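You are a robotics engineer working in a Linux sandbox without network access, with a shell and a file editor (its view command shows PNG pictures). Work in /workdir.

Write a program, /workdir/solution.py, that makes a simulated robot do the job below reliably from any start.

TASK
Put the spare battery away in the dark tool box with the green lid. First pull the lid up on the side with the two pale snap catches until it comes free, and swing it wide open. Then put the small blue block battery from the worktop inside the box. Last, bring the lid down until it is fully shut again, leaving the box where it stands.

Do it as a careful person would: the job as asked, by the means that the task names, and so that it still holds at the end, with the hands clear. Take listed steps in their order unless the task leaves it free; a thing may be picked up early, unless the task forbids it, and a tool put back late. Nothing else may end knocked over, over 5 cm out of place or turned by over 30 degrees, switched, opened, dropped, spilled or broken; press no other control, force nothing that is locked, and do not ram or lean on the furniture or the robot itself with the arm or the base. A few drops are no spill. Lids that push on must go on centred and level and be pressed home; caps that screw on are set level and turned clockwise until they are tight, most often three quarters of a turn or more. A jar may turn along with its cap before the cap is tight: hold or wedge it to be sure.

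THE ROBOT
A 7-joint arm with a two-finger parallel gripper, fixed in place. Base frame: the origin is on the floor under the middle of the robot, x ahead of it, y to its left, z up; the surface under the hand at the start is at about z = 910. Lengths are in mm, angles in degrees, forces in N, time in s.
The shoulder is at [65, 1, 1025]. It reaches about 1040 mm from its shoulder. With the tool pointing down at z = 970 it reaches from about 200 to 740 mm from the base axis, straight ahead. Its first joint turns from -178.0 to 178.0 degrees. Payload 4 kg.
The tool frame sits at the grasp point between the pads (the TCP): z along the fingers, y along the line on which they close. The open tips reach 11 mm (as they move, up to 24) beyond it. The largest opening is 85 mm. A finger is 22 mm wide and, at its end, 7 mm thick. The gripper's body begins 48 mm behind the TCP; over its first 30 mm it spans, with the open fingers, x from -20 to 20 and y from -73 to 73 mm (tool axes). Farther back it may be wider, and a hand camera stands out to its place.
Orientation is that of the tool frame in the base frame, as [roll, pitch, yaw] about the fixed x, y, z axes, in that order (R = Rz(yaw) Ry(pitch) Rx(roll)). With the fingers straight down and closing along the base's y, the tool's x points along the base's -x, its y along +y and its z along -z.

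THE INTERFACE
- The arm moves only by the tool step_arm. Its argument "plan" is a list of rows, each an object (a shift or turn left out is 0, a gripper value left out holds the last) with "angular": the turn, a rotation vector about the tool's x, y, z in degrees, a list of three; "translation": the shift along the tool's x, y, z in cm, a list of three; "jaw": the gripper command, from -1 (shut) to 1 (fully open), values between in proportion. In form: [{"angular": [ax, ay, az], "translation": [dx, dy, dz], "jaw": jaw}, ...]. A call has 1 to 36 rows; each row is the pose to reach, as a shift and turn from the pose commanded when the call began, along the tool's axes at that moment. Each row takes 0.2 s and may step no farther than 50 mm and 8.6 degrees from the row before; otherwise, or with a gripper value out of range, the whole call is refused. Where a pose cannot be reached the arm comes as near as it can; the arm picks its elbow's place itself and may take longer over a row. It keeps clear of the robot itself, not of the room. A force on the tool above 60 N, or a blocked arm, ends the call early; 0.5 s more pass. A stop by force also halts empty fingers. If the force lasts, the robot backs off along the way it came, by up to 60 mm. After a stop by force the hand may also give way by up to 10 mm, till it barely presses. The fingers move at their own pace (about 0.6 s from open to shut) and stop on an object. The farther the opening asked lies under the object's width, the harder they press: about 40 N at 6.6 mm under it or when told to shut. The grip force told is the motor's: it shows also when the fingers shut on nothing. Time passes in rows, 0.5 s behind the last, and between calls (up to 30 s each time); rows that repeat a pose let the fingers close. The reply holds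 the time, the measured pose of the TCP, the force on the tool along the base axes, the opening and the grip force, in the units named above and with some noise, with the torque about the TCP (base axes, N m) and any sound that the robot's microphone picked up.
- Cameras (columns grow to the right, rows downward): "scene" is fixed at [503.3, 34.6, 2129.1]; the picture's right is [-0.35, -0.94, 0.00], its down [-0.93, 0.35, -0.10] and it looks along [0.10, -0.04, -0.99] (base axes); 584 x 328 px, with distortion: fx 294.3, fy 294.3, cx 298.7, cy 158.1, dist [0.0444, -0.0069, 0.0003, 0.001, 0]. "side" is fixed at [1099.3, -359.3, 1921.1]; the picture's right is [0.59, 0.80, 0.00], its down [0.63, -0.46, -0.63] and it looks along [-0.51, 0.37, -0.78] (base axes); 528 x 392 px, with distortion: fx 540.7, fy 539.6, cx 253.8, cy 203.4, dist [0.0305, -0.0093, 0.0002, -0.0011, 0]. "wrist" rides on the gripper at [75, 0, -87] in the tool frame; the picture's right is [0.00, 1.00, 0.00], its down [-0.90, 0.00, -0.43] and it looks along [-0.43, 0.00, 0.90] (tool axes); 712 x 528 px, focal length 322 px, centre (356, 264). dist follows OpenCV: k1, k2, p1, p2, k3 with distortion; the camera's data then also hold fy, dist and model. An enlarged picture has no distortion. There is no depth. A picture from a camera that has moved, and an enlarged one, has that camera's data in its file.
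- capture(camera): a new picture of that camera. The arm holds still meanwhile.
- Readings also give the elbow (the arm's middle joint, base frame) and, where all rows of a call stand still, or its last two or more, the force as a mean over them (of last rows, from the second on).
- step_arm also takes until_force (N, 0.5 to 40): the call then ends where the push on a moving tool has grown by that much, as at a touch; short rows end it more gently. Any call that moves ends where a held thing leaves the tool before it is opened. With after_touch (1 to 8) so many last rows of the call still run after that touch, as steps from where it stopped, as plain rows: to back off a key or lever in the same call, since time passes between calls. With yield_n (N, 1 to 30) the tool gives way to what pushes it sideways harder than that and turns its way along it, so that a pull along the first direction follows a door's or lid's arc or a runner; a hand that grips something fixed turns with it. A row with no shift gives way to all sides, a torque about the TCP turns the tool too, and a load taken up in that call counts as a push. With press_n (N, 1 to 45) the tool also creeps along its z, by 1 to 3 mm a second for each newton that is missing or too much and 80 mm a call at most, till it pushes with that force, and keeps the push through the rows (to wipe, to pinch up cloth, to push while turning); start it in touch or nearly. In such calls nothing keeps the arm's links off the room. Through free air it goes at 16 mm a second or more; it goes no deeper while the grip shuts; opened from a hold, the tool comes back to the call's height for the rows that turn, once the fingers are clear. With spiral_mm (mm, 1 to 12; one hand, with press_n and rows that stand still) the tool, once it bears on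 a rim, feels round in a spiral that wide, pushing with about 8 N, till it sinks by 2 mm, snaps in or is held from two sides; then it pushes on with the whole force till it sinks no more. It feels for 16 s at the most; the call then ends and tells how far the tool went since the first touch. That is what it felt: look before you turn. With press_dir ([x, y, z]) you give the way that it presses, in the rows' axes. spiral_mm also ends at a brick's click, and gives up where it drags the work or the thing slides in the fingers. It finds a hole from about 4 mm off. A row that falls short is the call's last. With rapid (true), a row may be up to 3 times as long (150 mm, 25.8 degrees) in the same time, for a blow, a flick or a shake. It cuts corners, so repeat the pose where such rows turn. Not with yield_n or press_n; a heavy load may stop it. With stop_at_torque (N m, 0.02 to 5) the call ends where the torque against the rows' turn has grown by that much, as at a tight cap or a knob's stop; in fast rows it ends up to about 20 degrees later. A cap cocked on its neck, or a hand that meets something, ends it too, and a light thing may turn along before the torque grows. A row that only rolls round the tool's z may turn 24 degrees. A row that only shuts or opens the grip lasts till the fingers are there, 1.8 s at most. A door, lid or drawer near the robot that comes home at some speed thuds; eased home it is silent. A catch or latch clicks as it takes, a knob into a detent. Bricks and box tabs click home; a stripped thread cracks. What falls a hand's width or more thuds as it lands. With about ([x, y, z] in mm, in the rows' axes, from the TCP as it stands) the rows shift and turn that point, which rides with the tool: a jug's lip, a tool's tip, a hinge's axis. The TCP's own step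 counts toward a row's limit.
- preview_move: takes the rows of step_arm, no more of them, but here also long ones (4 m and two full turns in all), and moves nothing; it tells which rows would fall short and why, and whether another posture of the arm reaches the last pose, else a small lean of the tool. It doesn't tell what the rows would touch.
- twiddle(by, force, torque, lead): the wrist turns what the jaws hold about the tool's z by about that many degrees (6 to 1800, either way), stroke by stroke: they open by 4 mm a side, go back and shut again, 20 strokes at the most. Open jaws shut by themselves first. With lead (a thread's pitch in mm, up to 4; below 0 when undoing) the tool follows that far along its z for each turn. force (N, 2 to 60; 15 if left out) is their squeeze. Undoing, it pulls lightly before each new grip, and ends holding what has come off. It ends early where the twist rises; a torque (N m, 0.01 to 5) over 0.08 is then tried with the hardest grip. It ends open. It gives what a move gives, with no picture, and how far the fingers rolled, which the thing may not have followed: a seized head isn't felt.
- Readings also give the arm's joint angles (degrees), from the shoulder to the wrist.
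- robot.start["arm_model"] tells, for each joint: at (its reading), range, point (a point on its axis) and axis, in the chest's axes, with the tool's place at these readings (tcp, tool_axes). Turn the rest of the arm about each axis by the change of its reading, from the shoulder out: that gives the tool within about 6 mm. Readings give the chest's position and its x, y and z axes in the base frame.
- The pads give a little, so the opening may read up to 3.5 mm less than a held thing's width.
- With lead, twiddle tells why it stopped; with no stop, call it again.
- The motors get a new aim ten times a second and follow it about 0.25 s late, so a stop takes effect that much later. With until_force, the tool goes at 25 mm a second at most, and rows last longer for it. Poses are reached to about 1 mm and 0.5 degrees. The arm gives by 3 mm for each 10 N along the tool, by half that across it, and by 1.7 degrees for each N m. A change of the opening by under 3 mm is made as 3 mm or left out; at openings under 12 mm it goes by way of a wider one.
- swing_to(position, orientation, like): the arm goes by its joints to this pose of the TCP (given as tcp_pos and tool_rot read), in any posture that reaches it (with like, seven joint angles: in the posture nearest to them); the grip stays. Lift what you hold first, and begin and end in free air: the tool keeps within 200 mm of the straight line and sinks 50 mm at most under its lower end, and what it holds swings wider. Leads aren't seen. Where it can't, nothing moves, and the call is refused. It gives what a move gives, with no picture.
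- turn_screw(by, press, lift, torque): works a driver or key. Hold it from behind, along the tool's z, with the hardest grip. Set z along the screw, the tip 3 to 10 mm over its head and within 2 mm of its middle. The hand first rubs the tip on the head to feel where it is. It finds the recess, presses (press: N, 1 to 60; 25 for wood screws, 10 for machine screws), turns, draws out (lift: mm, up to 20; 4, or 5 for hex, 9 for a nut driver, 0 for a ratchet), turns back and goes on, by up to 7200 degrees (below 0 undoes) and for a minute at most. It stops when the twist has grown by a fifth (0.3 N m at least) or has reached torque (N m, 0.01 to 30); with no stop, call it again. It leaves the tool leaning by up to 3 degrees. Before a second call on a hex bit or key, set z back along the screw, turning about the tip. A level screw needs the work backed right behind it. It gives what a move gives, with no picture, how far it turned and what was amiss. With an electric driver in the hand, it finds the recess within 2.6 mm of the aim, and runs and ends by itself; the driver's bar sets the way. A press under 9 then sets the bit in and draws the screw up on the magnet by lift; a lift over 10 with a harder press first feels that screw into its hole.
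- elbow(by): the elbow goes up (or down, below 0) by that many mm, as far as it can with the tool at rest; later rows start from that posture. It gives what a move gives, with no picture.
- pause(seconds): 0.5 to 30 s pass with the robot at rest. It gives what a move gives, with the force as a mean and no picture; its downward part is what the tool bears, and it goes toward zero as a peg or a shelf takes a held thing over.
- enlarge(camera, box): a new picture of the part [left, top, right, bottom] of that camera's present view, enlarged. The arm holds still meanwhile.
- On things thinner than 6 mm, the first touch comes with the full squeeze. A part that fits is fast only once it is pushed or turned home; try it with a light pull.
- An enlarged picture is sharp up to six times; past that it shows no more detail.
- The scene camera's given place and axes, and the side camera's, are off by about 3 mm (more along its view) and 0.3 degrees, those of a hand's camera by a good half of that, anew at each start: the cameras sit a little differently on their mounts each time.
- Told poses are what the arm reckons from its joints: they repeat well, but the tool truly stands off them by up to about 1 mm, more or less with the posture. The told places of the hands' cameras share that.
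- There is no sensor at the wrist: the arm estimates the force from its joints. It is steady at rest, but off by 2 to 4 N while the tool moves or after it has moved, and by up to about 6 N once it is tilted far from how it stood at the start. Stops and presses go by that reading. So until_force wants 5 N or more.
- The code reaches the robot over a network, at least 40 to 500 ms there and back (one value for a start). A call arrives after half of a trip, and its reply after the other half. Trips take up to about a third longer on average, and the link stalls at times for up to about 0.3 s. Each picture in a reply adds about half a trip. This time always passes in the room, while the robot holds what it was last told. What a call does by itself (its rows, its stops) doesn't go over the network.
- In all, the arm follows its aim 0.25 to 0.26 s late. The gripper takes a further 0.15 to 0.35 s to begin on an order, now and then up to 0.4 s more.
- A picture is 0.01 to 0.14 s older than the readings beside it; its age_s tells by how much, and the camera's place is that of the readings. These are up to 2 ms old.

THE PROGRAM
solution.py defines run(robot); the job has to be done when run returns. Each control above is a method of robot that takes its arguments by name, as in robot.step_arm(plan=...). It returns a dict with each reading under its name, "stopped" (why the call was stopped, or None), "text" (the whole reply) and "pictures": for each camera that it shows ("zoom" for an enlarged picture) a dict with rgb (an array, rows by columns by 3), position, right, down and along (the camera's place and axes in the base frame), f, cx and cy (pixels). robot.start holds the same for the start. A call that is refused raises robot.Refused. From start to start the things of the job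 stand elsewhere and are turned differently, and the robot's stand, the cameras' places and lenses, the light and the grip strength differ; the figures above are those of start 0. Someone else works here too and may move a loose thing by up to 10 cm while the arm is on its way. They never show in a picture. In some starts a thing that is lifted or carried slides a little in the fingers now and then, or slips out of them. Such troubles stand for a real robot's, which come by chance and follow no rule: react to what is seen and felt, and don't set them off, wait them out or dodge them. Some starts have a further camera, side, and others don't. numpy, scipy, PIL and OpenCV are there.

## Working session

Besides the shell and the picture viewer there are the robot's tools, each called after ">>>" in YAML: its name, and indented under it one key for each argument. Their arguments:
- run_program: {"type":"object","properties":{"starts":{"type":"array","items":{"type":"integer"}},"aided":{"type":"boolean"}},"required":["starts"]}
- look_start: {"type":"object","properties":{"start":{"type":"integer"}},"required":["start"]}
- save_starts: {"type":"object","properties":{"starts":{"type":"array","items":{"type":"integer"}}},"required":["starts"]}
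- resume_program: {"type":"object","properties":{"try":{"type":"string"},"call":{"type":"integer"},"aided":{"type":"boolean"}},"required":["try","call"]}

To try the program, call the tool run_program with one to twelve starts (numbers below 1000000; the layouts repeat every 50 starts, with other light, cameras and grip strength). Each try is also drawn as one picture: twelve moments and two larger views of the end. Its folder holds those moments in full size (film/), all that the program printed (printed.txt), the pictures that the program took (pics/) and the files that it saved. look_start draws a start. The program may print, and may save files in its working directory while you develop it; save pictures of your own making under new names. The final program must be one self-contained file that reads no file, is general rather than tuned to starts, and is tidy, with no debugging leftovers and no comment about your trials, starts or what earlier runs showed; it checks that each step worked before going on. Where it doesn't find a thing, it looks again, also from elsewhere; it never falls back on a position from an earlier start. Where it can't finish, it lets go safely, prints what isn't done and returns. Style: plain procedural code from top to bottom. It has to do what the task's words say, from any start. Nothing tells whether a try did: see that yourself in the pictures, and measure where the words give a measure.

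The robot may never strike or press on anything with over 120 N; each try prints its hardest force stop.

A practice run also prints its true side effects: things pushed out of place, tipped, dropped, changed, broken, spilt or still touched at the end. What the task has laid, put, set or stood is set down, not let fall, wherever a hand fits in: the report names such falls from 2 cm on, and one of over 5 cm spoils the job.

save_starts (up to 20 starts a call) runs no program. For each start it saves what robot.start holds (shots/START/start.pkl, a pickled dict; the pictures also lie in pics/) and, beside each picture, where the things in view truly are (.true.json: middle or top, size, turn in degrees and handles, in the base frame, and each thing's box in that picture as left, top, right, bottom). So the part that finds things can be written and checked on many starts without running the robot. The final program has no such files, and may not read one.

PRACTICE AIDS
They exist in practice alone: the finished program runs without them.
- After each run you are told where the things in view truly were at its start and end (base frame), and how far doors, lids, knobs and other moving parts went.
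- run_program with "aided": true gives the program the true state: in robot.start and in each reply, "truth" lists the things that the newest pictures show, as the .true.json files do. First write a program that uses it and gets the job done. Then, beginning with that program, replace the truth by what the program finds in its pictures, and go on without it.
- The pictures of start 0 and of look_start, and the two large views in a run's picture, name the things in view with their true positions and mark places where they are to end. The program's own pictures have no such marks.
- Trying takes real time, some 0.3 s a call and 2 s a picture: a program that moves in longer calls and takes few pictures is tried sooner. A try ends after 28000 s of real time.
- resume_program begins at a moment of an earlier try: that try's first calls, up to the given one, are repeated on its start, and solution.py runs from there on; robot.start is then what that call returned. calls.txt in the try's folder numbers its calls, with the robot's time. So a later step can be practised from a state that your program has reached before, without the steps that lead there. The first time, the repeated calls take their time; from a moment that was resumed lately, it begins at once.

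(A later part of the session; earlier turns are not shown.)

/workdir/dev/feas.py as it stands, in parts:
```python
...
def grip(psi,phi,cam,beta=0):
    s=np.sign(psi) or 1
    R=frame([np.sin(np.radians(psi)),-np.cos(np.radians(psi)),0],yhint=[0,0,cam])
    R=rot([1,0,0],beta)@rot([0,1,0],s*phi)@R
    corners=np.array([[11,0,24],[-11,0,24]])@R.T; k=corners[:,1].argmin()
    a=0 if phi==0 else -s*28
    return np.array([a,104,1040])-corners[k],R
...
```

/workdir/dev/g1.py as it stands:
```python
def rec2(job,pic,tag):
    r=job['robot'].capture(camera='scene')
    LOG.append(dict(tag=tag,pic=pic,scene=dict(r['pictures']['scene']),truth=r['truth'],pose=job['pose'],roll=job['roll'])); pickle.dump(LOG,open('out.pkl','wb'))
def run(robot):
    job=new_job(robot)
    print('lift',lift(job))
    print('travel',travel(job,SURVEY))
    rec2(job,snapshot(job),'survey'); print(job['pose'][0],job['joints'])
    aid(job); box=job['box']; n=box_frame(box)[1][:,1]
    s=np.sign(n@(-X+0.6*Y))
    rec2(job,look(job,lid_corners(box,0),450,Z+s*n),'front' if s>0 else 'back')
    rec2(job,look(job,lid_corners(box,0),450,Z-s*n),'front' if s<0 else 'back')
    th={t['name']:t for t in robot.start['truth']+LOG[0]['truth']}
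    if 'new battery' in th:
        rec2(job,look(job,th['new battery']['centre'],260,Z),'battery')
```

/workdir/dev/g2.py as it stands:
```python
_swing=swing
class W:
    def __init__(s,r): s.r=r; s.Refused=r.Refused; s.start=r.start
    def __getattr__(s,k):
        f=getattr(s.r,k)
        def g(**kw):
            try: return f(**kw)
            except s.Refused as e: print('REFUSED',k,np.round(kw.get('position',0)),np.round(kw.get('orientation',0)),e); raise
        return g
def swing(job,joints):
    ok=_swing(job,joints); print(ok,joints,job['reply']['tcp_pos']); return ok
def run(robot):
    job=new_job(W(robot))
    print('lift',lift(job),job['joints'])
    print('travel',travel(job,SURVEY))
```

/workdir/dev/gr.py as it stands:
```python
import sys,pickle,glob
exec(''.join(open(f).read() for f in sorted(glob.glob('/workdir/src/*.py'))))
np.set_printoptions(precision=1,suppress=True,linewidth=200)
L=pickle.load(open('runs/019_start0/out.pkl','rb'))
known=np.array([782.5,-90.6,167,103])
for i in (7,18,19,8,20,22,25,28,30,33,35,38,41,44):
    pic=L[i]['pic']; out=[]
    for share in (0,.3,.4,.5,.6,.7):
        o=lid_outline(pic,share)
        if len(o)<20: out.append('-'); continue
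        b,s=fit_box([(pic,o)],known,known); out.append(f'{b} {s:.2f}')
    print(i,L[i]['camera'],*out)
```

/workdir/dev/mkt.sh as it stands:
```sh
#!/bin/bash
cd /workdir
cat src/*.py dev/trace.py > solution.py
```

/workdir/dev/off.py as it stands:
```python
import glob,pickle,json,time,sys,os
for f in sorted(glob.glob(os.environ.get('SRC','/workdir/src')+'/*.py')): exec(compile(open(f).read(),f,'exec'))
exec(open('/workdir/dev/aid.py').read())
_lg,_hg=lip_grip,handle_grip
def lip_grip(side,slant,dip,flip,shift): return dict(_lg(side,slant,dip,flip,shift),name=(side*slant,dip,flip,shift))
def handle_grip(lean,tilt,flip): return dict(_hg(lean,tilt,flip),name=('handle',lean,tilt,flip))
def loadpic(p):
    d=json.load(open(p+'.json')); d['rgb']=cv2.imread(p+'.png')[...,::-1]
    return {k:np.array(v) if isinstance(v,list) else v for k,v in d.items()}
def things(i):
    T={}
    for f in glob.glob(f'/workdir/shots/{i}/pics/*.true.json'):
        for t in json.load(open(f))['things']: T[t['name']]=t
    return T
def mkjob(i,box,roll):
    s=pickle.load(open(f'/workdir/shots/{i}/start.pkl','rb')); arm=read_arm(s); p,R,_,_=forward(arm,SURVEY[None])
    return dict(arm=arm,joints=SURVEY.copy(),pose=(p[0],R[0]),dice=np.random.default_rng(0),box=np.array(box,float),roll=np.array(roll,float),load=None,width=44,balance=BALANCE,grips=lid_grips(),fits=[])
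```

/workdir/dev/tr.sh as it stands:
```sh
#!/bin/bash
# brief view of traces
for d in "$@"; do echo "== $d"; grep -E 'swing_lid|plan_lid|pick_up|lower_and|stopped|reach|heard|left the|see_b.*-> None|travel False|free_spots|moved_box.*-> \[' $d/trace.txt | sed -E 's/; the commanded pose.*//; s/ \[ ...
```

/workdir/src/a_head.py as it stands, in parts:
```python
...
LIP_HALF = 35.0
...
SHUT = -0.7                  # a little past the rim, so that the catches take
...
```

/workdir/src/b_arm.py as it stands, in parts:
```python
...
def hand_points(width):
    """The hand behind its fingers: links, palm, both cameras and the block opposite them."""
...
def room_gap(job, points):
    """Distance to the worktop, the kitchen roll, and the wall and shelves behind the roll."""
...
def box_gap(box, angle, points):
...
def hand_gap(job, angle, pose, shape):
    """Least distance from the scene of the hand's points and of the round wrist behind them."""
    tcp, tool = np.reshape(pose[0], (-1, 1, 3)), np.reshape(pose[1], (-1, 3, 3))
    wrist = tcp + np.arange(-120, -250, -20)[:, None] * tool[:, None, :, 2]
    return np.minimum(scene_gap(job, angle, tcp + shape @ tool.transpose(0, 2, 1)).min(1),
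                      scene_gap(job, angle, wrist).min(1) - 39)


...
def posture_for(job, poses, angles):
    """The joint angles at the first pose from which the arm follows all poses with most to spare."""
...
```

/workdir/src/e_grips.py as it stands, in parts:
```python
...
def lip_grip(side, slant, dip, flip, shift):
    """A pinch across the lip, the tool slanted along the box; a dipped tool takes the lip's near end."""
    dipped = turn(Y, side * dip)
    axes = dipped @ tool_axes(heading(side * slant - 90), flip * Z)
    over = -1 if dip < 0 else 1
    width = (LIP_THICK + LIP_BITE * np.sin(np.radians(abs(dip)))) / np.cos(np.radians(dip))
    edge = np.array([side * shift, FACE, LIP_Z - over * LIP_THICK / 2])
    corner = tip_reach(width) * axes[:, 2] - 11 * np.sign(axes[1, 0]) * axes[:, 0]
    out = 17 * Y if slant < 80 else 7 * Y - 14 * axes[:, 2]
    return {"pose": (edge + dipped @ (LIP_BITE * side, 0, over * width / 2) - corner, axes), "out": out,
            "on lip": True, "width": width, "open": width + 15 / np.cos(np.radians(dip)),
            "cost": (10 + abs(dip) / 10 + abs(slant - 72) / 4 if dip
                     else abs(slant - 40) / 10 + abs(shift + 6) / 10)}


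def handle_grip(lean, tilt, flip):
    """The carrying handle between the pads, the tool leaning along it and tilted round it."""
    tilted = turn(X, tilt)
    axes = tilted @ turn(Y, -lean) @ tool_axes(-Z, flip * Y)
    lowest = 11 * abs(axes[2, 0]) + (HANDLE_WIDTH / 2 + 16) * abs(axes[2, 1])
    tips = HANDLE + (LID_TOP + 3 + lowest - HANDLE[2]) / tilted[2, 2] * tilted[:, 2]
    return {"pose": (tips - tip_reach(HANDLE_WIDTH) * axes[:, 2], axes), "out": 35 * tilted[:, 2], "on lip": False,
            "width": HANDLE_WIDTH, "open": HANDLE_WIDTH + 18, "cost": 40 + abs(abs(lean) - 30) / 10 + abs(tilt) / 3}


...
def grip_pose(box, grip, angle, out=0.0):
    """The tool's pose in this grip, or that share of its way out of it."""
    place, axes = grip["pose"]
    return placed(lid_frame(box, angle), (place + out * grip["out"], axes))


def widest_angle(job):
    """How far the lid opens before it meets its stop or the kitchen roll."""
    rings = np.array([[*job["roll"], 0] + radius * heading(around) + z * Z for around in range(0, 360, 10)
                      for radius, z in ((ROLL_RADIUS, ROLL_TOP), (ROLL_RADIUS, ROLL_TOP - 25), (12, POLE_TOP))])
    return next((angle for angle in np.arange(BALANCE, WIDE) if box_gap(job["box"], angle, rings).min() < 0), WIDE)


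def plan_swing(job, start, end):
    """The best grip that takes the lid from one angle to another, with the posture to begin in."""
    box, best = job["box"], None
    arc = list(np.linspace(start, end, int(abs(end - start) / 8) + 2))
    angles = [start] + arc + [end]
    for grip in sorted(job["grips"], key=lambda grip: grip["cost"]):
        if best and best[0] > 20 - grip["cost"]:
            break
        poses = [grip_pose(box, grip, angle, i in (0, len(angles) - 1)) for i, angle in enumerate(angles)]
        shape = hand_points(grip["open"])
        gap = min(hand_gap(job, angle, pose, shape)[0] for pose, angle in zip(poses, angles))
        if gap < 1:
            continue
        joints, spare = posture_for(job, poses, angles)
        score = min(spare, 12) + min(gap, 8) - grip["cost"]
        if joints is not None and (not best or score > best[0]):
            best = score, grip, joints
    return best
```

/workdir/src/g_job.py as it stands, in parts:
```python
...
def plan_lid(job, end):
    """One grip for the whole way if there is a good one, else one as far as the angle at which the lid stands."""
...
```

View /workdir/runs/031_start18/pics/000_side.png

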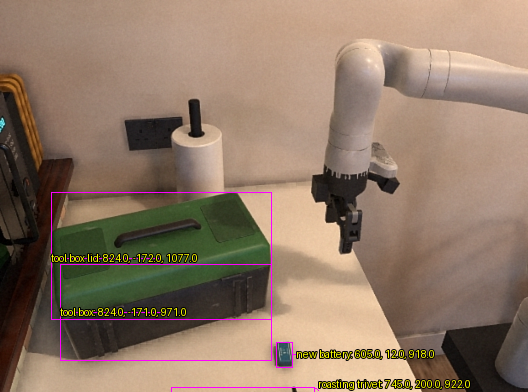

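View /workdir/start0/pics/000_side.png

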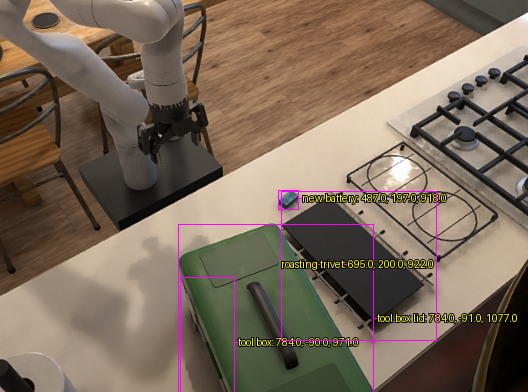

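```bash
cd /workdir && cp -r src src_v2 && python3 - <<'E'
import re
p='src/e_grips.py'; s=open(p).read()
s=s.replace('''        if gap < 1:
            continue
''','''        if gap < (-2.5 if grip["snug"] else 1):
            continue
''')
s=s.replace('''            "on lip": True, "width": width,''','''            "on lip": True, "snug": slant >= 80, "width": width,''')
s=s.replace('''"on lip": False,
''','''"on lip": False, "snug": False,
''')
s=s.replace('''score = min(spare, 12) + min(gap, 8) - grip["cost"]''','''score = min(spare, 12) + min(gap, 8) - 8 * (gap < 1) - grip["cost"]''')
open(p,'w').write(s)
E
python3 - <<'E'
exec(open('/workdir/dev/off.py').read())
LAY=pickle.load(open('/workdir/dev/lay40.pkl','rb'))
for i in range(40):
    b,r,_,_=LAY[i]; job=mkjob(i,b,r); W=widest_angle(job); o=[]
    for end in (W-2,SHUT):
        for k in range(2):
            p=plan_lid(job,end); o.append(p and (p[0]['name'],round(p[2])))
            if not p or p[2]==end: break
            job['box'][3]=p[2]
        job['box'][3]=W
    print(i,W,*o)
E
bash dev/mkt.sh
```

```text
0 105.0 ((-50, 0, -1, -6), 103) ((-50, 0, -1, -6), -1)
1 105.0 ((-60, 0, -1, -26), 103) ((-60, 0, -1, -26), -1)
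2 105.0 ((-72, 35, 1, -35.0), 103) ((-72, 35, 1, -35.0), -1)
3 105.0 ((45, 0, 1, -6), 103) ((50, 0, 1, -6), -1)
4 105.0 ((25, 0, 1, -6), 69) ((-72, -15, -1, -35.0), 103) ((-72, -15, -1, -35.0), 69) ((25, 0, 1, -6), -1)
5 105.0 ((-55, 0, -1, -6), 103) ((-55, 0, -1, -6), -1)
6 105.0 ((55, 0, 1, -6), 103) ((55, 0, 1, -6), -1)
7 105.0 ((45, 0, 1, -6), 69) ((72, -15, 1, -35.0), 103) ((72, -15, 1, -35.0), 69) ((45, 0, 1, -6), -1)
8 105.0 ((-55, 0, -1, -6), 103) ((-55, 0, -1, -6), -1)
9 105.0 ((25, 0, 1, -6), 69) ((72, -15, 1, -35.0), 103) ((72, -15, 1, -35.0), 69) ((25, 0, 1, -6), -1)
10 105.0 ((25, 0, -1, 14), 69) ((-64, 0, -1, 14), 103) ((-72, -15, -1, -35.0), 69) ((25, 0, 1, 14), -1)
11 96.0 ((40, 0, 1, -6), 94) ((40, 0, 1, -6), -1)
12 105.0 ((-40, 0, 1, -6), 103) ((-40, 0, 1, -6), -1)
13 105.0 ((60, 0, 1, -6), 103) ((60, 0, 1, -6), -1)
14 105.0 ((-50, 0, -1, -6), 103) ((-50, 0, -1, -6), -1)
15 105.0 ((-72, 35, 1, -35.0), 103) ((-72, 35, 1, -35.0), -1)
16 105.0 ((45, 0, 1, -6), 103) ((45, 0, 1, -6), -1)
17 105.0 ((40, 0, 1, -6), 69) ((72, -15, 1, -35.0), 103) ((72, -15, 1, -35.0), 69) ((40, 0, 1, -6), -1)
18 105.0 ((-83, 42, 1, -35.0), 103) ((-83, 42, 1, -35.0), -1)
19 105.0 ((-40, 0, -1, -6), 103) ((-40, 0, -1, -6), -1)
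20 105.0 ((-72, 35, 1, -35.0), 103) ((-72, 35, 1, -35.0), -1)
21 105.0 ((45, 0, 1, -6), 103) ((45, 0, 1, -6), -1)
22 105.0 (('handle', -40, 0, 1), 103) (('handle', -40, 0, 1), -1)
23 105.0 ((60, 0, 1, -6), 103) ((60, 0, 1, -6), -1)
24 105.0 ((-40, 0, 1, -6), 103) ((-40, 0, 1, -6), -1)
25 105.0 ((-60, 0, -1, -6), 103) ((-60, 0, -1, -6), -1)
26 93.0 ((40, 0, 1, -6), 91) ((40, 0, 1, -6), -1)
27 105.0 ((50, 0, 1, -6), 103) ((55, 0, 1, -6), -1)
28 105.0 ((-64, 0, -1, 14), 103) ((-64, 0, -1, 14), -1)
29 105.0 ((-72, 42, 1, -35.0), 103) ((-72, 42, 1, -35.0), -1)
30 105.0 ((-45, 0, 1, -6), 103) ((-50, 0, -1, -6), -1)
31 99.0 ((55, 0, 1, -6), 97) ((60, 0, 1, 14), -1)
32 105.0 ((25, 0, 1, 14), 69) ((-72, -15, -1, -35.0), 103) ((-72, -30, 1, -35.0), 69) ((25, 0, -1, 14), -1)
33 86.0 ((40, 0, 1, -6), 84) ((40, 0, 1, -6), -1)
34 105.0 (('handle', 55, 12, -1), 103) (('handle', 55, 12, -1), -1)
35 97.0 ((45, 0, 1, -6), 69) ((72, -15, 1, -35.0), 95) ((72, -15, 1, -35.0), 69) ((45, 0, 1, -6), -1)
36 105.0 ((-45, 0, 1, -6), 103) ((-50, 0, -1, 14), -1)
37 105.0 ((45, 0, 1, -6), 69) ((72, -15, 1, -35.0), 103) ((72, -15, 1, -35.0), 69) ((45, 0, 1, -6), -1)
38 105.0 ((-72, 35, 1, -35.0), 103) ((-72, 35, 1, -35.0), -1)
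39 105.0 ((55, 0, 1, -6), 103) ((60, 0, 1, -6), -1)
```

>>> run_program:
  starts: [18,68,118,22,34]
  aided: true

```text
start 18: the program ran to its end; ended at 581 s after 320 calls; force stops 0; side effects: none; picture: runs/032_start18/film.png
truly, at the start (base frame, mm): tool box lid middle [824.0, -172.0, 1077.0], turned to -0.0 degrees (shut 0.0, open 105.0); new battery middle [605.0, 12.0, 918.0], turned -95.0 degrees; tool box middle [824.0, -171.0, 971.0], turned 12.0 degrees; roasting trivet middle [745.0, 200.0, 922.0], turned -90.0 degrees
truly, at the end (base frame, mm): tool box lid middle [833.0, -162.0, 1077.0], turned to -0.0 degrees (shut 0.0, open 105.0); new battery middle [804.0, -169.0, 922.0], turned 14.0 degrees; tool box middle [832.0, -161.0, 971.0], turned 14.0 degrees
truly, parts that move: tool box lid turns from 0 (shut) to 105 (open) degrees: -0 at the start, -0 to 105 on the way, -0 at the end; microwave door turns from 0 (shut) to 95 (open) degrees: 0 at the start, 0 to 0 on the way, 0 at the end; microwave stop button slides from 0 (shut) to 2 (open) mm: -0 at the start, -0 to -0 on the way, -0 at the end; microwave time dial turns from 0 (shut) to 300 (open) degrees: 0 at the start, 0 to 0 on the way, 0 at the end; microwave start button slides from 0 (shut) to 2 (open) mm: -0 at the start, -0 to -0 on the way, -0 at the end; back side wall socket switch turns from 0 (shut) to 16 (open) degrees: 16 at the start, 16 to 16 on the way, 16 at the end; front side wall socket switch turns from 0 (shut) to 16 (open) degrees: 16 at the start, 16 to 16 on the way, 16 at the end; pepper mill head turns from 0 (shut) to 360 (open) degrees: -0 at the start, -0 to -0 on the way, -0 at the end
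The lid did not follow the hand all the way.
The lid did not follow the hand all the way.
The lid did not follow the hand all the way.
The lid did not follow the hand all the way.
The lid did not follow the hand all the way.
The lid did not follow the hand all the way.
The lip could not be used, so the lid was moved by its carrying handle.
The lip could not be used, so the lid was moved by its carrying handle.
Done: the battery is in the tool box and the lid is shut.

start 68: the program ran to its end; ended at 320 s after 191 calls; force stops 0; side effects: none; picture: runs/032_start68/film.png
truly, at the start (base frame, mm): tool box lid middle [824.0, -172.0, 1077.0], turned to -0.0 degrees (shut 0.0, open 105.0); new battery middle [605.0, 12.0, 918.0], turned -95.0 degrees; tool box middle [824.0, -171.0, 971.0], turned 12.0 degrees; roasting trivet middle [745.0, 200.0, 922.0], turned -90.0 degrees
truly, at the end (base frame, mm): tool box lid middle [824.0, -172.0, 1077.0], turned to -0.0 degrees (shut 0.0, open 105.0); new battery middle [774.0, -198.0, 927.0], turned -18.0 degrees; tool box middle [824.0, -171.0, 971.0], turned 12.0 degrees
truly, parts that move: tool box lid turns from 0 (shut) to 105 (open) degrees: -0 at the start, -0 to 105 on the way, -0 at the end; microwave door turns from 0 (shut) to 95 (open) degrees: 0 at the start, 0 to 0 on the way, 0 at the end; microwave stop button slides from 0 (shut) to 2 (open) mm: -0 at the start, -0 to -0 on the way, -0 at the end; microwave time dial turns from 0 (shut) to 300 (open) degrees: 0 at the start, 0 to 0 on the way, 0 at the end; microwave start button slides from 0 (shut) to 2 (open) mm: -0 at the start, -0 to -0 on the way, -0 at the end; front side wall socket switch turns from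 0 (shut) to 16 (open) degrees: 16 at the start, 16 to 16 on the way, 16 at the end; back side wall socket switch turns from 0 (shut) to 16 (open) degrees: 16 at the start, 16 to 16 on the way, 16 at the end; pepper mill head turns from 0 (shut) to 360 (open) degrees: -0 at the start, -0 to -0 on the way, -0 at the end
The lip could not be used, so the lid was moved by its carrying handle.
The battery slipped out of the fingers.
The lip could not be used, so the lid was moved by its carrying handle.
Done: the battery is in the tool box and the lid is shut.

start 118: the program ran to its end; ended at 328 s after 174 calls; force stops 0; side effects: none; picture: runs/032_start118/film.png
truly, at the start (base frame, mm): tool box lid middle [824.0, -172.0, 1077.0], turned to -0.0 degrees (shut 0.0, open 105.0); new battery middle [605.0, 12.0, 918.0], turned -95.0 degrees; tool box middle [824.0, -171.0, 971.0], turned 12.0 degrees; roasting trivet middle [745.0, 200.0, 922.0], turned -90.0 degrees
truly, at the end (base frame, mm): tool box lid middle [828.0, -167.0, 1077.0], turned to -0.0 degrees (shut 0.0, open 105.0); new battery middle [786.0, -175.0, 922.0], turned 12.0 degrees; tool box middle [827.0, -166.0, 971.0], turned 12.0 degrees
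truly, parts that move: tool box lid turns from 0 (shut) to 105 (open) degrees: -0 at the start, -0 to 105 on the way, -0 at the end; microwave door turns from 0 (shut) to 95 (open) degrees: 0 at the start, 0 to 0 on the way, 0 at the end; microwave time dial turns from 0 (shut) to 300 (open) degrees: 0 at the start, 0 to 0 on the way, 0 at the end; microwave start button slides from 0 (shut) to 2 (open) mm: -0 at the start, -0 to -0 on the way, -0 at the end; front side wall socket switch turns from 0 (shut) to 16 (open) degrees: 16 at the start, 16 to 16 on the way, 16 at the end; back side wall socket switch turns from 0 (shut) to 16 (open) degrees: 16 at the start, 16 to 16 on the way, 16 at the end; microwave stop button slides from 0 (shut) to 2 (open) mm: -0 at the start, -0 to -0 on the way, -0 at the end
The lid did not follow the hand all the way.
Done: the battery is in the tool box and the lid is shut.

start 22: the program ran to its end; ended at 268 s after 135 calls; force stops 0; side effects: none; picture: runs/032_start22/film.png
truly, at the start (base frame, mm): tool box lid middle [725.0, -209.0, 1077.0], turned to -0.0 degrees (shut 0.0, open 105.0); new battery middle [545.0, 27.0, 918.0], turned -126.0 degrees; tool box middle [725.0, -208.0, 971.0], turned 17.0 degrees; kitchen roll middle [730.0, -460.0, 1042.0], turned -90.0 degrees; roasting trivet middle [745.0, 200.0, 922.0], turned -90.0 degrees
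truly, at the end (base frame, mm): tool box lid middle [724.0, -207.0, 1077.0], turned to -0.0 degrees (shut 0.0, open 105.0); new battery middle [656.0, -239.0, 922.0], turned -14.0 degrees; tool box middle [724.0, -206.0, 971.0], turned 17.0 degrees
truly, parts that move: tool box lid turns from 0 (shut) to 105 (open) degrees: -0 at the start, -0 to 105 on the way, -0 at the end; microwave door turns from 0 (shut) to 95 (open) degrees: 0 at the start, 0 to 0 on the way, 0 at the end; front side wall socket switch turns from 0 (shut) to 16 (open) degrees: 16 at the start, 16 to 16 on the way, 16 at the end; back side wall socket switch turns from 0 (shut) to 16 (open) degrees: 16 at the start, 16 to 16 on the way, 16 at the end
The lip could not be used, so the lid was moved by its carrying handle.
The lip could not be used, so the lid was moved by its carrying handle.
Done: the battery is in the tool box and the lid is shut.

start 34: the program ran to its end; ended at 424 s after 214 calls; force stops 0; side effects: none; picture: runs/032_start34/film.png
truly, at the start (base frame, mm): tool box lid middle [724.0, -121.0, 1077.0], turned to -0.0 degrees (shut 0.0, open 105.0); new battery middle [484.0, 81.0, 918.0], turned -49.0 degrees; tool box middle [723.0, -121.0, 971.0], turned 89.0 degrees
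truly, at the end (base frame, mm): tool box lid middle [720.0, -121.0, 1077.0], turned to -0.0 degrees (shut 0.0, open 105.0); new battery middle [730.0, -110.0, 922.0], turned -75.0 degrees; tool box middle [719.0, -121.0, 971.0], turned 90.0 degrees
truly, parts that move: tool box lid turns from 0 (shut) to 105 (open) degrees: -0 at the start, -0 to 105 on the way, -0 at the end; cutlery drawer slides from 0 (shut) to 430 (open) mm: 0 at the start, 0 to 0 on the way, 0 at the end; utensil drawer slides from 0 (shut) to 430 (open) mm: 0 at the start, 0 to 0 on the way, 0 at the end; microwave door turns from 0 (shut) to 95 (open) degrees: 0 at the start, 0 to 0 on the way, 0 at the end; microwave time dial turns from 0 (shut) to 300 (open) degrees: 0 at the start, 0 to 0 on the way, 0 at the end; microwave stop button slides from 0 (shut) to 2 (open) mm: -0 at the start, -0 to -0 on the way, -0 at the end; tea towel drawer slides from 0 (shut) to 430 (open) mm: 0 at the start, 0 to 0 on the way, 0 at the end
The lip could not be used, so the lid was moved by its carrying handle.
The lip could not be used, so the lid was moved by its carrying handle.
Done: the battery is in the tool box and the lid is shut.
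```

```bash
cd /workdir && W=170 bash dev/tr.sh runs/032_start18 runs/032_start118 runs/032_start68 | head -120; grep -n -B12 -m2 'swing_lid' runs/032_start18/trace.txt | cut -c1-200
```

```text
== runs/032_start18
 plan (-83, 42, 1, -35) 103) 
 . t 73.4 [807.7, -290.3, 1073.1] w 0 F [0.8, -0.2, -0.3] stopped in row 6: SLIP
 swing_lid -> False box [ 822.2 -170.3 192.2 4.9] TRUE lid -0 box [829, -168] 13
 plan (-83, 42, 1, -35) 103) 
 swing_lid -> False box [ 825.5 -167.5 193.3 0. ] TRUE lid -0 box [830, -167] 13
 plan (-80, 42, 1, -35) 103) 
 swing_lid -> False box [ 825.8 -166. 193.4 0. ] TRUE lid -0 box [831, -165] 13
 plan (-80, 42, 1, -35) 103) 
 swing_lid -> False box [ 826.3 -164.2 193.6 0. ] TRUE lid -0 box [831, -164] 14
 plan (-80, 42, 1, -35) 103) 
 swing_lid -> False box [ 826.7 -163.1 193.7 0. ] TRUE lid -0 box [831, -163] 14
 plan (-80, 42, 1, -35) 103) 
 swing_lid -> False box [ 828.5 -161.4 193.6 0. ] TRUE lid -0 box [833, -161] 14
 plan ('handle', -40, 0, 1) 103) 
 swing_lid -> True box [ 832.3 -162.2 194. 103. ] TRUE lid 105 box [832, -161] 14
pick_up -> True [[606, 49, 989], -96, 1]
lower_and_release -> True [[804, -169, 922], 14, 0]
 plan ('handle', -40, 0, 1) -0.7) 
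 . t 561.5 [814.4, -166.9, 1115.4] w 22.1 F [-1.6, -0.7, 2.8] heard: click
 swing_lid -> True box [ 830. -162.9 194.1 0. ] TRUE lid -0 box [832, -161] 14
== runs/032_start118
 plan (-83, 42, 1, -35) 103) 
 swing_lid -> False box [ 821.2 -167.7 192. 0. ] TRUE lid -0 box [824, -169] 12
 plan (-80, 35, 1, -35) 103) 
 swing_lid -> True box [ 821.9 -165.6 192.1 103. ] TRUE lid 105 box [827, -167] 12
pick_up -> True [[609, 48, 989], -96, 0]
lower_and_release -> True [[785, -175, 922], 12, 0]
 plan (-80, 35, 1, -35) -0.7) 
 . t 296.8 [805.9, -292.9, 1051.5] w 11.5 F [-4.4, -0.5, 3.2] heard: click
 swing_lid -> True box [ 823.9 -166.9 191.6 0. ] TRUE lid -0 box [827, -166] 12
== runs/032_start68
 plan ('handle', -40, 0, 1) 103) 
 swing_lid -> True box [ 825.3 -170.8 192.1 103. ] TRUE lid 105 box [824, -171] 12
pick_up -> True [[609, 49, 987], -95, 2]
 . t 147.1 [594, 146.2, 1017.6] w 0 F [-0.1, -2.1, -0.5] SLIP
travel False 3 calls [ 594. 146.2 1017.6] [-25. 35. -3. 57. -16. 66. 39.]
pick_up -> True [[566, 164, 967], -73, 90]
lower_and_release -> True [[774, -199, 927], -18, 90]
 plan ('handle', -40, 0, 1) -0.7) 
 . t 298.4 [809.9, -172.6, 1116.5] w 21.8 F [-0.2, -0.5, 3.4] heard: click
 swing_lid -> True box [ 824.2 -168.9 192.2 0. ] TRUE lid -0 box [824, -171] 12
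24-box_spots () -> <arr> [0.6s] 
25-plan_picking ( {foot=[605.2  11.6 910. ] yaw=84.7 size=[45.5 26.  17. ]} <pic> <arr>) -> (52.0 {width=26.0 height=17.0 open=44.0 bearing=264.7 pitch=28} [  21.1   43.3    2.8   55.5   23.5   93.2 -
26-  plan_swing ( 0.0 103.0) -> (-13.9 (-83, 42, 1, -35.0) [-39.7  54.9 -10.4  35.9 -34.4  64.5 149.2]) [1.9s] 
27-  plan_swing ( 0.0 69.0) -> (-13.9 (-83, 42, 1, -35.0) [-36.   54.3   3.1  36.3 -46.7  67.2 152.7]) [1.5s] 
28-  plan_swing ( 69.0 103.0) -> (18.5 (-55, 0, -1, -6) [-17.5  43.1  38.3  31.3 -77.   80.5  33.6]) [0.4s] 
29- plan_lid ( 103.0) -> ((-83, 42, 1, -35.0) [-39.7  54.9 -10.4  35.9 -34.4  64.5 149.2] 103.0) [3.8s] 
30-  travel True 7 calls [ 800.7 -307.5 1061.6] [-40.  55. -10.  36. -34.  65. 149.]
31-  picture 7 scene
32-  moved_box (<pic> [ 822.8 -173.3  192.2    0. ]) -> None [0.0s] 
33-     . t 71.5 [807.1, -295.5, 1053.5] w 15.0 F [-1.4, -2.1, 0.5]  
34-     . t 73.4 [807.7, -290.3, 1073.1] w 0.0 F [0.8, -0.2, -0.3] stopped in row 6: the held thing left the tool; the commanded pose is now the measured one stopped in row 6: the held thing left the 
35-  hand_angle ( (-83, 42, 1, -35.0)) -> 4.9 [0.0s] 
36: swing_lid  -> False [1.0s] box [ 822.2 -170.3  192.2    4.9] TRUE lid -0.0 box [829.0, -168.0, 971.0] 13.0 bat [[605.0, 12.0, 918.0], -95.0, 0]
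--
43- travel True 3 calls [ 623.  -133.  1341.2] [-22.  20. -11.  37.  -1.  89. -65.]
44- picture 10 wrist
45- see_box (<pic> [ 826.7 -171.3  193.2    0. ]) -> [ 825.8 -169.6  193.3    0. ] [0.1s] 
46-  plan_swing ( 0.0 103.0) -> (-17.9 (-83, 42, 1, -35.0) [-39.4  56.5 -11.2  32.4 -33.2  66.4 148.5]) [1.8s] 
47-  plan_swing ( 0.0 69.0) -> (-17.9 (-83, 42, 1, -35.0) [-36.5  56.    0.1  32.8 -43.8  68.4 151.2]) [1.5s] 
48-  plan_swing ( 69.0 103.0) -> (18.5 (-55, 0, -1, -6) [-26.1  43.2   6.5  27.6 -51.7  74.9  29.6]) [0.4s] 
49- plan_lid ( 103.0) -> ((-83, 42, 1, -35.0) [-39.4  56.5 -11.2  32.4 -33.2  66.4 148.5] 103.0) [3.8s] 
50-  travel True 4 calls [ 806.5 -305.1 1061.6] [-39.  57. -11.  32. -33.  66. 149.]
51-  picture 11 scene
52-  moved_box (<pic> [ 826.2 -170.5  193.3    0. ]) -> None [0.0s] 
53-     . t 123.0 [813.7, -292.5, 1053.9] w 13.3 F [-0.7, -2.0, 1.6]  
54-  hand_angle ( (-83, 42, 1, -35.0)) -> 0.0 [0.0s] 
55: swing_lid  -> False [1.4s] box [ 825.5 -167.5  193.3    0. ] TRUE lid -0.0 box [830.0, -167.0, 971.0] 13.0 bat [[605.0, 12.0, 918.0], -95.0, 0]
```

```bash
cd /workdir && grep -E ' \. t |swing_lid|plan_lid' runs/032_start18/trace.txt | cut -c1-130 | head -40; echo; grep -E ' \. t |swing_lid|plan_lid' runs/032_start118/trace.txt | cut -c1-130 | head -20; echo; for d in runs/0[23]*_start38 runs/0[12]*_start{2,15,20,29}; do [ -f $d/trace.txt ] && { echo $d; grep -E -A6 'plan_lid' $d/trace.txt | grep -E 'plan_lid| \. t ' | cut -c1-110 | head -4; }; done
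```

```text
 plan_lid ( 103.0) -> ((-83, 42, 1, -35.0) [-39.7  54.9 -10.4  35.9 -34.4  64.5 149.2] 103.0) [3.8s] 
     . t 71.5 [807.1, -295.5, 1053.5] w 15.0 F [-1.4, -2.1, 0.5]  
     . t 73.4 [807.7, -290.3, 1073.1] w 0.0 F [0.8, -0.2, -0.3] stopped in row 6: the held thing left the tool; the commanded pose
 swing_lid  -> False [1.0s] box [ 822.2 -170.3  192.2    4.9] TRUE lid -0.0 box [829.0, -168.0, 971.0] 13.0 bat [[605.0, 12.0, 918
 plan_lid ( 103.0) -> ((-83, 42, 1, -35.0) [-39.4  56.5 -11.2  32.4 -33.2  66.4 148.5] 103.0) [3.8s] 
     . t 123.0 [813.7, -292.5, 1053.9] w 13.3 F [-0.7, -2.0, 1.6]  
 swing_lid  -> False [1.4s] box [ 825.5 -167.5  193.3    0. ] TRUE lid -0.0 box [830.0, -167.0, 971.0] 13.0 bat [[605.0, 12.0, 918
 plan_lid ( 103.0) -> ((-80, 42, 1, -35.0) [-37.7  60.4  -2.5  23.8 -42.1  74.5 148.6] 103.0) [4.0s] 
     . t 177.3 [814.6, -292.3, 1053.6] w 12.9 F [-0.7, -2.4, 1.1]  
 swing_lid  -> False [1.6s] box [ 825.8 -166.   193.4    0. ] TRUE lid -0.0 box [831.0, -165.0, 971.0] 13.0 bat [[605.0, 12.0, 918
 plan_lid ( 103.0) -> ((-80, 42, 1, -35.0) [-37.1  60.5   0.2  23.5 -44.7  75.  148.9] 103.0) [4.1s] 
     . t 230.5 [814.7, -290.8, 1053.7] w 12.9 F [-1.7, -2.6, 1.5]  
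 swing_lid  -> False [1.8s] box [ 826.3 -164.2  193.6    0. ] TRUE lid -0.0 box [831.0, -164.0, 971.0] 14.0 bat [[605.0, 12.0, 918
 plan_lid ( 103.0) -> ((-80, 42, 1, -35.0) [-37.8  60.7  -4.2  23.2 -40.5  74.5 148.1] 103.0) [4.1s] 
     . t 281.7 [815.6, -290.1, 1053.6] w 12.9 F [-2.2, -2.8, 0.3]  
 swing_lid  -> False [1.8s] box [ 826.7 -163.1  193.7    0. ] TRUE lid -0.0 box [831.0, -163.0, 971.0] 14.0 bat [[605.0, 12.0, 918
 plan_lid ( 103.0) -> ((-80, 42, 1, -35.0) [-36.   60.5   4.5  23.5 -48.6  75.6 149.3] 103.0) [4.3s] 
     . t 328.3 [817.2, -288.4, 1053.8] w 12.9 F [-2.5, -2.6, -0.3]  
 swing_lid  -> False [1.5s] box [ 828.5 -161.4  193.6    0. ] TRUE lid -0.0 box [833.0, -161.0, 971.0] 14.0 bat [[605.0, 12.0, 918
 plan_lid ( 103.0) -> (('handle', -40, 0, 1) [-20.9  44.7  -0.1  33.8 -23.1  68.6  37. ] 103.0) [5.5s] 
     . t 374.4 [817.6, -166.1, 1114.9] w 22.1 F [1.7, -0.6, 0.3]  
     . t 376.2 [816.2, -161.3, 1120.4] w 22.1 F [4.6, -2.8, -1.9]  
     . t 383.1 [768.8, 30.1, 1127.6] w 22.1 F [-0.9, 0.3, 1.6]  
     . t 384.9 [767.1, 37.7, 1119.3] w 22.1 F [-0.7, 0.9, 1.1]  
 swing_lid  -> True [0.1s] box [ 832.3 -162.2  194.   103. ] TRUE lid 105.0 box [832.0, -161.0, 971.0] 14.0 bat [[605.0, 12.0, 918
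    . t 441.1 [603.7, 22.3, 939.1] w 25.8 F [-0.1, 0.0, 0.2]  
    . t 444.0 [607.2, 59.6, 1009.5] w 25.8 F [0.0, 0.7, -0.8]  
   . t 448.4 [580.8, 137.6, 1010.0] w 25.8 F [-1.0, -1.0, -0.2]  
   . t 449.8 [553.7, 173.9, 1027.9] w 25.8 F [0.8, 0.8, -0.7]  
   . t 451.2 [604.1, 177.5, 1011.7] w 25.8 F [0.7, 0.7, -0.7]  
   . t 452.8 [637.2, 167.2, 1037.1] w 25.8 F [-1.5, 0.1, -1.5]  
   . t 454.3 [686.6, 134.3, 1251.5] w 25.8 F [0.2, 0.1, -0.1]  
   . t 456.6 [721.1, -4.7, 1323.1] w 25.8 F [0.9, -0.6, 0.3]  
   . t 458.8 [701.2, -135.7, 1259.0] w 25.8 F [1.1, -0.7, -0.4]  
   . t 461.4 [652.8, -206.6, 1125.2] w 25.8 F [-0.3, -0.3, -0.6]  
   . t 462.8 [590.9, -270.2, 1086.6] w 25.8 F [-1.0, 0.2, -0.3]  
   . t 463.9 [553.9, -259.7, 1043.3] w 25.8 F [-0.8, 0.3, 1.3]  
   . t 465.9 [584.9, -313.5, 1068.3] w 25.8 F [0.5, -0.1, 0.9]  
   . t 468.1 [691.1, -232.4, 1161.8] w 25.8 F [0.9, -0.6, 0.2]  
   . t 469.3 [733.7, -201.0, 1022.6] w 25.8 F [0.7, -0.8, -1.0]  

 plan_lid ( 103.0) -> ((-83, 42, 1, -35.0) [-40.6  54.3 -13.4  37.6 -31.8  63.  148.7] 103.0) [3.8s] 
     . t 77.0 [805.8, -294.3, 1054.0] w 13.3 F [-2.7, -2.4, 3.3]  
 swing_lid  -> False [1.3s] box [ 821.2 -167.7  192.     0. ] TRUE lid -0.0 box [824.0, -169.0, 971.0] 12.0 bat [[605.0, 12.0, 918
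 plan_lid ( 103.0) -> ((-80, 35, 1, -35.0) [-33.5  53.7  16.7  44.5 110.7 -69.2 -12.9] 103.0) [4.4s] 
     . t 133.4 [805.7, -293.9, 1051.5] w 12.9 F [0.9, -2.7, 0.8]  
     . t 135.3 [804.6, -291.8, 1066.6] w 12.2 F [-1.0, -1.5, -2.5]  
     . t 142.6 [746.9, -24.2, 1254.8] w 11.2 F [-5.9, 0.1, 1.5]  
     . t 145.1 [744.3, -4.2, 1249.7] w 11.2 F [-3.2, 1.8, -0.1]  
 swing_lid  -> True [1.7s] box [ 821.9 -165.6  192.1  103. ] TRUE lid 105.0 box [827.0, -167.0, 971.0] 12.0 bat [[605.0, 12.0, 918
    . t 210.9 [606.1, 25.2, 938.7] w 25.9 F [-1.5, 1.1, 2.2]  
    . t 213.9 [610.3, 62.2, 1009.7] w 25.9 F [-1.8, 0.7, -0.4]  
   . t 218.4 [614.5, 105.5, 1012.4] w 25.9 F [-0.9, 2.7, -1.9]  
   . t 220.5 [614.0, 110.1, 1012.2] w 25.9 F [-0.9, 1.5, -0.1]  
   . t 222.7 [616.6, 209.3, 1029.3] w 25.9 F [-0.5, 0.2, 0.8]  
   . t 224.3 [652.8, 199.2, 1106.5] w 25.9 F [-2.4, 0.9, 0.5]  
   . t 226.8 [733.6, 68.3, 1308.8] w 25.9 F [1.4, 2.4, 0.3]  
   . t 229.0 [751.4, -81.6, 1304.2] w 25.9 F [0.6, 0.3, -0.8]  
   . t 231.3 [717.6, -201.0, 1082.1] w 25.9 F [0.1, 0.6, 1.2]  
   . t 232.9 [695.6, -172.6, 1035.6] w 25.9 F [1.0, 1.1, 1.8]  
   . t 234.1 [693.1, -190.1, 1056.1] w 25.9 F [-0.5, 2.2, -0.7]  

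runs/021_start2
 plan_lid ( 103.0) -> ((-72, 35, 1, -35.0) [-16.8  41.5  50.5  85.9  90.6 -85.5  10.6] 103.0) [1.2s] 
     . t 95.7 [650.1, -230.5, 1049.1] w 15.1 F [-2.0, -2.7, -0.5]  
     . t 97.7 [650.2, -228.5, 1067.7] w 15.1 F [-2.4, -3.2, -3.7]  
     . t 105.0 [626.2, 46.7, 1258.2] w 14.0 F [-4.2, -2.2, 1.4]  
runs/024_start15
 plan_lid ( 103.0) -> ((-72, 35, 1, -35.0) [-17.   59.9  58.9  50.3  75.5 -79.8 -17.2] 103.0) [1.3s] 
     . t 69.4 [819.4, -271.9, 1049.8] w 14.7 F [-0.2, -0.4, -1.4]  
     . t 71.2 [819.1, -269.8, 1066.6] w 14.7 F [-3.6, 0.7, -3.5]  
     . t 78.2 [824.8, 7.6, 1258.4] w 13.6 F [-0.9, 1.9, 0.4]  
runs/025_start20
 plan_lid ( 103.0) -> ((-72, 35, 1, -35.0) [-43.1  60.1   1.6  32.7 122.  -93.9  -6.3] 103.0) [1.5s] 
     . t 95.8 [700.0, -247.1, 1051.7] w 10.6 F [-0.4, -0.5, 0.3]  
     . t 97.8 [698.9, -245.6, 1067.1] w 9.9 F [-0.3, -0.4, -4.8]  
     . t 99.5 [696.5, -238.2, 1098.8] w 0.0 F [0.1, 2.1, -3.4] stopped in row 3: the held thing left the tool;
runs/026_start20
 plan_lid ( 103.0) -> ((-72, 35, 1, -35.0) [-42.2  60.9   3.8  31.  120.  -94.5  -7. ] 103.0) [2.1s] 
     . t 93.8 [705.5, -245.6, 1050.2] w 13.9 F [0.7, -1.4, -2.1]  
     . t 95.7 [704.4, -244.3, 1066.9] w 13.9 F [-1.4, 0.4, -6.1]  
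     . t 102.9 [564.3, -6.7, 1257.3] w 12.5 F [-3.1, 6.4, -2.5]  
runs/025_start29
 plan_lid ( 103.0) -> ((-72, 42, 1, -35.0) [ -71.4   75.8 -104.5   49.4   43.2   86.   134.1] 103.0) [1.6s] 
     . t 83.0 [608.5, -300.0, 1052.9] w 14.4 F [-0.4, -2.8, -1.3]  
     . t 84.8 [607.2, -298.5, 1068.9] w 14.1 F [0.5, -4.1, -3.8]  
     . t 91.9 [499.8, -43.3, 1257.7] w 12.9 F [-6.2, -0.5, 2.7]  
```

```bash
cd /workdir && cat > dev/q7.py <<'E'
exec(open('/workdir/dev/off.py').read())
LAY=pickle.load(open('/workdir/dev/lay40.pkl','rb'))
for i in map(int,sys.argv[1:]):
    b,r,_,_=LAY[i]; job=mkjob(i,b,r); print(i,b,r)
    for flip in (1,-1):
      for dip in (0,10,20,28,35,42,46,50,55):
        row=[]
        for slant in (60,64,68,72,76,78,80):
            g=lip_grip(-1,slant,dip,flip,-LIP_HALF)
            ang=[0]+list(np.linspace(0,69,10))+[69]; poses=[grip_pose(b,g,a,k in (0,len(ang)-1)) for k,a in enumerate(ang)]
            sh=hand_points(g['open'])
            P=[p[0]+sh@p[1].T for p in poses]
            bg=min(box_gap(b,a,p).min() for p,a in zip(P,ang)); rg=min(room_gap(job,p).min() for p in P)
            gap=min(hand_gap(job,a,p,sh)[0] for p,a in zip(poses,ang))
            sp=posture_for(job,poses,ang)[1] if gap>-12 else -1
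            row.append('%3d/%3d/%3d/%2d'%(bg,rg,gap,sp))
        print(flip,'%2d'%dip,' | '.join(row))
E
python3 dev/q7.py 18 22
```

```text
18 [ 824.  -171.  -167.8   -0. ] [ 730. -460.]
1  0 -16/-26/-54/-1 | -19/-31/-42/-1 | -19/-31/-31/-1 | -19/-27/-27/-1 | -19/-20/-20/-1 | -19/-16/-19/-1 | -19/ -2/-19/-1
1 10 -16/-27/-56/-1 | -23/-31/-43/-1 | -24/-31/-31/-1 | -24/-27/-27/-1 | -25/-20/-25/-1 | -25/-16/-25/-1 | -25/ -3/-25/-1
1 20 -13/-25/-60/-1 | -14/-29/-47/-1 | -17/-29/-34/-1 | -17/-26/-26/-1 | -19/-20/-20/-1 | -20/-16/-20/-1 | -20/ -4/-20/-1
1 28   0/-21/-65/-1 |   0/-25/-52/-1 |  -3/-26/-38/-1 |  -4/-24/-25/-1 |  -4/-18/-18/-1 |  -5/-15/-15/-1 |  -5/ -4/ -5/11
1 35  13/-16/-64/-1 |   9/-20/-58/-1 |   9/-22/-44/-1 |   8/-20/-30/-1 |   5/-16/-16/-1 |   3/-13/-13/-1 |   0/ -4/ -4/ 8
1 42  18/-10/-59/-1 |  15/-14/-51/-1 |  12/-16/-41/-1 |   8/-15/-33/-1 |   5/-12/-19/-1 |   3/ -9/-12/-1 |   1/ -2/ -2/10
1 46  18/ -6/-52/-1 |  15/ -9/-47/-1 |  12/-11/-39/-1 |   8/-11/-28/-1 |   5/ -8/-16/-1 |   3/ -6/-10/ 0 |   1/  0/  0/ 3
1 50  19/ -1/-46/-1 |  15/ -4/-40/-1 |  12/ -6/-34/-1 |   8/ -6/-24/-1 |   5/ -4/-13/-1 |   3/ -2/ -7/ 0 |   1/  2/  1/ 0
1 55  19/  5/-52/-1 |  16/  2/-40/-1 |  12/  0/-24/-1 |   9/  0/-15/-1 |   5/  2/ -5/ 0 |   3/  3/  0/ 0 |   1/  7/  1/ 0
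-1  0   9/-56/-56/-1 |   1/-60/-60/-1 |   0/-55/-55/-1 |  -7/-57/-57/-1 | -11/-46/-46/-1 | -15/-49/-49/-1 | -18/-45/-45/-1
-1 10   9/-59/-59/-1 |   1/-61/-61/-1 |  -2/-60/-60/-1 |  -8/-57/-57/-1 | -11/-48/-48/-1 | -15/-49/-49/-1 | -18/-46/-46/-1
-1 20   9/-59/-60/-1 |   2/-60/-60/-1 |   1/-62/-62/-1 |  -3/-57/-57/-1 | -11/-48/-48/-1 | -15/-46/-46/-1 | -18/-46/-46/-1
-1 28  18/-59/-65/-1 |  12/-60/-60/-1 |   4/-61/-61/-1 |  -3/-56/-56/-1 |  -7/-48/-48/-1 |  -8/-43/-43/-1 |  -8/-45/-45/-1
-1 35  18/-56/-64/-1 |  13/-60/-60/-1 |   6/-59/-59/-1 |   4/-57/-57/-1 |   4/-47/-47/-1 |   3/-43/-43/-1 |   0/-41/-41/-1
-1 42  18/-59/-59/-1 |  15/-60/-60/-1 |  12/-56/-56/-1 |   8/-56/-56/-1 |   5/-48/-48/-1 |   3/-43/-43/-1 |   1/-34/-34/-1
-1 46  18/-58/-58/-1 |  15/-57/-57/-1 |  12/-55/-55/-1 |   8/-53/-53/-1 |   5/-48/-48/-1 |   3/-43/-43/-1 |   1/-29/-29/-1
-1 50  19/-53/-53/-1 |  15/-52/-52/-1 |  12/-46/-46/-1 |   8/-48/-48/-1 |   5/-46/-46/-1 |   3/-42/-42/-1 |   1/-30/-30/-1
-1 55  19/-43/-52/-1 |  16/-44/-44/-1 |  12/-37/-37/-1 |   9/-41/-41/-1 |   5/-41/-41/-1 |   3/-37/-37/-1 |   1/-23/-23/-1
22 [ 725.  -208.  -163.4   -0. ] [ 730. -460.]
1  0 -16/-42/-42/-1 | -19/-33/-33/-1 | -19/-24/-24/-1 | -19/-16/-19/-1 | -19/ -7/-19/-1 | -19/ -3/-19/-1 | -19/ 12/-19/-1
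1 10 -16/-45/-45/-1 | -23/-37/-37/-1 | -24/-28/-28/-1 | -24/-20/-24/-1 | -25/-11/-25/-1 | -25/ -7/-25/-1 | -25/  9/-25/-1
1 20 -13/-49/-49/-1 | -14/-41/-41/-1 | -17/-33/-33/-1 | -17/-25/-25/-1 | -19/-16/-19/-1 | -20/-12/-20/-1 | -20/  4/-20/-1
1 28   0/-52/-52/-1 |   0/-45/-45/-1 |  -3/-38/-38/-1 |  -4/-30/-30/-1 |  -4/-22/-22/-1 |  -5/-17/-17/-1 |  -5/  0/ -5/20
1 35  13/-54/-54/-1 |   9/-47/-47/-1 |   9/-41/-41/-1 |   8/-34/-34/-1 |   5/-26/-26/-1 |   3/-22/-22/-1 |   0/ -6/ -6/20
1 42  18/-61/-61/-1 |  15/-53/-53/-1 |  12/-45/-45/-1 |   8/-37/-37/-1 |   5/-30/-30/-1 |   3/-26/-26/-1 |   1/-11/-11/20
1 46  18/-59/-59/-1 |  15/-53/-53/-1 |  12/-48/-48/-1 |   8/-40/-40/-1 |   5/-31/-31/-1 |   3/-28/-28/-1 |   1/-14/-14/-1
1 50  19/-54/-54/-1 |  15/-51/-51/-1 |  12/-45/-45/-1 |   8/-39/-39/-1 |   5/-34/-34/-1 |   3/-30/-30/-1 |   1/-16/-16/-1
1 55  19/-56/-58/-1 |  16/-49/-49/-1 |  12/-42/-42/-1 |   9/-37/-37/-1 |   5/-31/-31/-1 |   3/-28/-28/-1 |   1/-17/-17/-1
-1  0   9/-60/-60/-1 |   1/-57/-57/-1 |   0/-47/-47/-1 |  -7/-37/-37/-1 | -11/-27/-27/-1 | -15/-23/-23/-1 | -18/-17/-18/-1
-1 10   9/-60/-60/-1 |   1/-58/-58/-1 |  -2/-51/-51/-1 |  -8/-41/-41/-1 | -11/-31/-31/-1 | -15/-27/-27/-1 | -18/-21/-21/-1
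-1 20   9/-60/-60/-1 |   2/-60/-60/-1 |   1/-56/-56/-1 |  -3/-47/-47/-1 | -11/-37/-37/-1 | -15/-34/-34/-1 | -18/-28/-28/-1
-1 28  18/-61/-61/-1 |  12/-60/-60/-1 |   4/-62/-62/-1 |  -3/-53/-53/-1 |  -7/-44/-44/-1 |  -8/-41/-41/-1 |  -8/-34/-34/-1
-1 35  18/-61/-61/-1 |  13/-59/-59/-1 |   6/-61/-61/-1 |   4/-59/-59/-1 |   4/-50/-50/-1 |   3/-48/-48/-1 |   0/-41/-41/-1
-1 42  18/-59/-59/-1 |  15/-61/-61/-1 |  12/-63/-63/-1 |   8/-63/-63/-1 |   5/-55/-55/-1 |   3/-55/-55/-1 |   1/-47/-47/-1
-1 46  18/-61/-61/-1 |  15/-60/-60/-1 |  12/-60/-60/-1 |   8/-61/-61/-1 |   5/-56/-56/-1 |   3/-56/-56/-1 |   1/-50/-50/-1
-1 50  19/-61/-61/-1 |  15/-57/-57/-1 |  12/-63/-63/-1 |   8/-60/-60/-1 |   5/-55/-55/-1 |   3/-56/-56/-1 |   1/-50/-50/-1
-1 55  19/-59/-59/-1 |  16/-58/-58/-1 |  12/-61/-61/-1 |   9/-61/-61/-1 |   5/-55/-55/-1 |   3/-58/-58/-1 |   1/-50/-50/-1
```

```bash
cd /workdir && python3 - <<'E'
import json,glob
for f in glob.glob('shots/0/pics/*side*.true.json'):
    d=json.load(open(f))
    for t in d['things']:
        if 'box' in t['name']: print(t)
E
grep -n -i 'end\b\|ends\|pinch' dev/g1.py dev/g2.py dev/gr.py dev/feas.py src_bak1/*.py 2>/dev/null | grep -i 'lip\|pinch' | head; ls runs/032_start18/pics | head -50
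```

```text
{'name': 'tool box lid', 'centre': [784.0, -91.0, 1077.0], 'handles': [[760.0, -194.0, 1040.0]], 'moves': 'turns', 'axis': [-0.98, 0.22, 0.0], 'pivot': [807.0, 13.0, 1034.0], 'now': -0.0, 'shut_open': [0.0, 105.0], 'box': [178, 224, 373, 409]}
{'name': 'tool box', 'centre': [784.0, -90.0, 971.0], 'size': [400.0, 208.0, 123.0], 'yaw': -13.0, 'tilt': 0, 'foot_top_z': [910.0, 1033.0], 'box': [180, 277, 234, 409]}
src_bak1/c_motion.py:63:    clear = gaps >= (ends[0] - 2 + 0.1 * np.linalg.norm(places[:, None] - ends[1], axis=2)).min(1).clip(max=32)
src_bak1/c_motion.py:116:            grow(job, one, aim.clip(*(job["arm"]["range"] + (4, -4)).T), shape, ends)
src_bak1/d_seeing.py:245:        return pixel * np.append(beyond_hull(edge, corners) + 0.5, [(beyond_hull(corners, edge) - 1.5).clip(0)] * 8)
src_bak1/e_grips.py:4:    """A pinch across the lip, the tool slanted along the box; a dipped tool takes the lip's near end."""
000_scene.json
000_scene.png
000_side.json
000_side.png
000_wrist.json
000_wrist.png
007_wrist.json
007_wrist.png
009_scene.json
009_scene.png
015_wrist.json
015_wrist.png
022_wrist.json
022_wrist.png
030_wrist.json
030_wrist.png
031_scene.json
031_scene.png
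033_scene.json
033_scene.png
038_wrist.json
038_wrist.png
039_scene.json
039_scene.png
052_scene.json
052_scene.png
059_scene.json
059_scene.png
061_scene.json
061_scene.png
069_wrist.json
069_wrist.png
070_scene.json
070_scene.png
076_wrist.json
076_wrist.png
086_scene.json
086_scene.png
092_scene.json
092_scene.png
094_scene.json
094_scene.png
103_wrist.json
103_wrist.png
104_scene.json
104_scene.png
108_wrist.json
108_wrist.png
118_scene.json
118_scene.png
```

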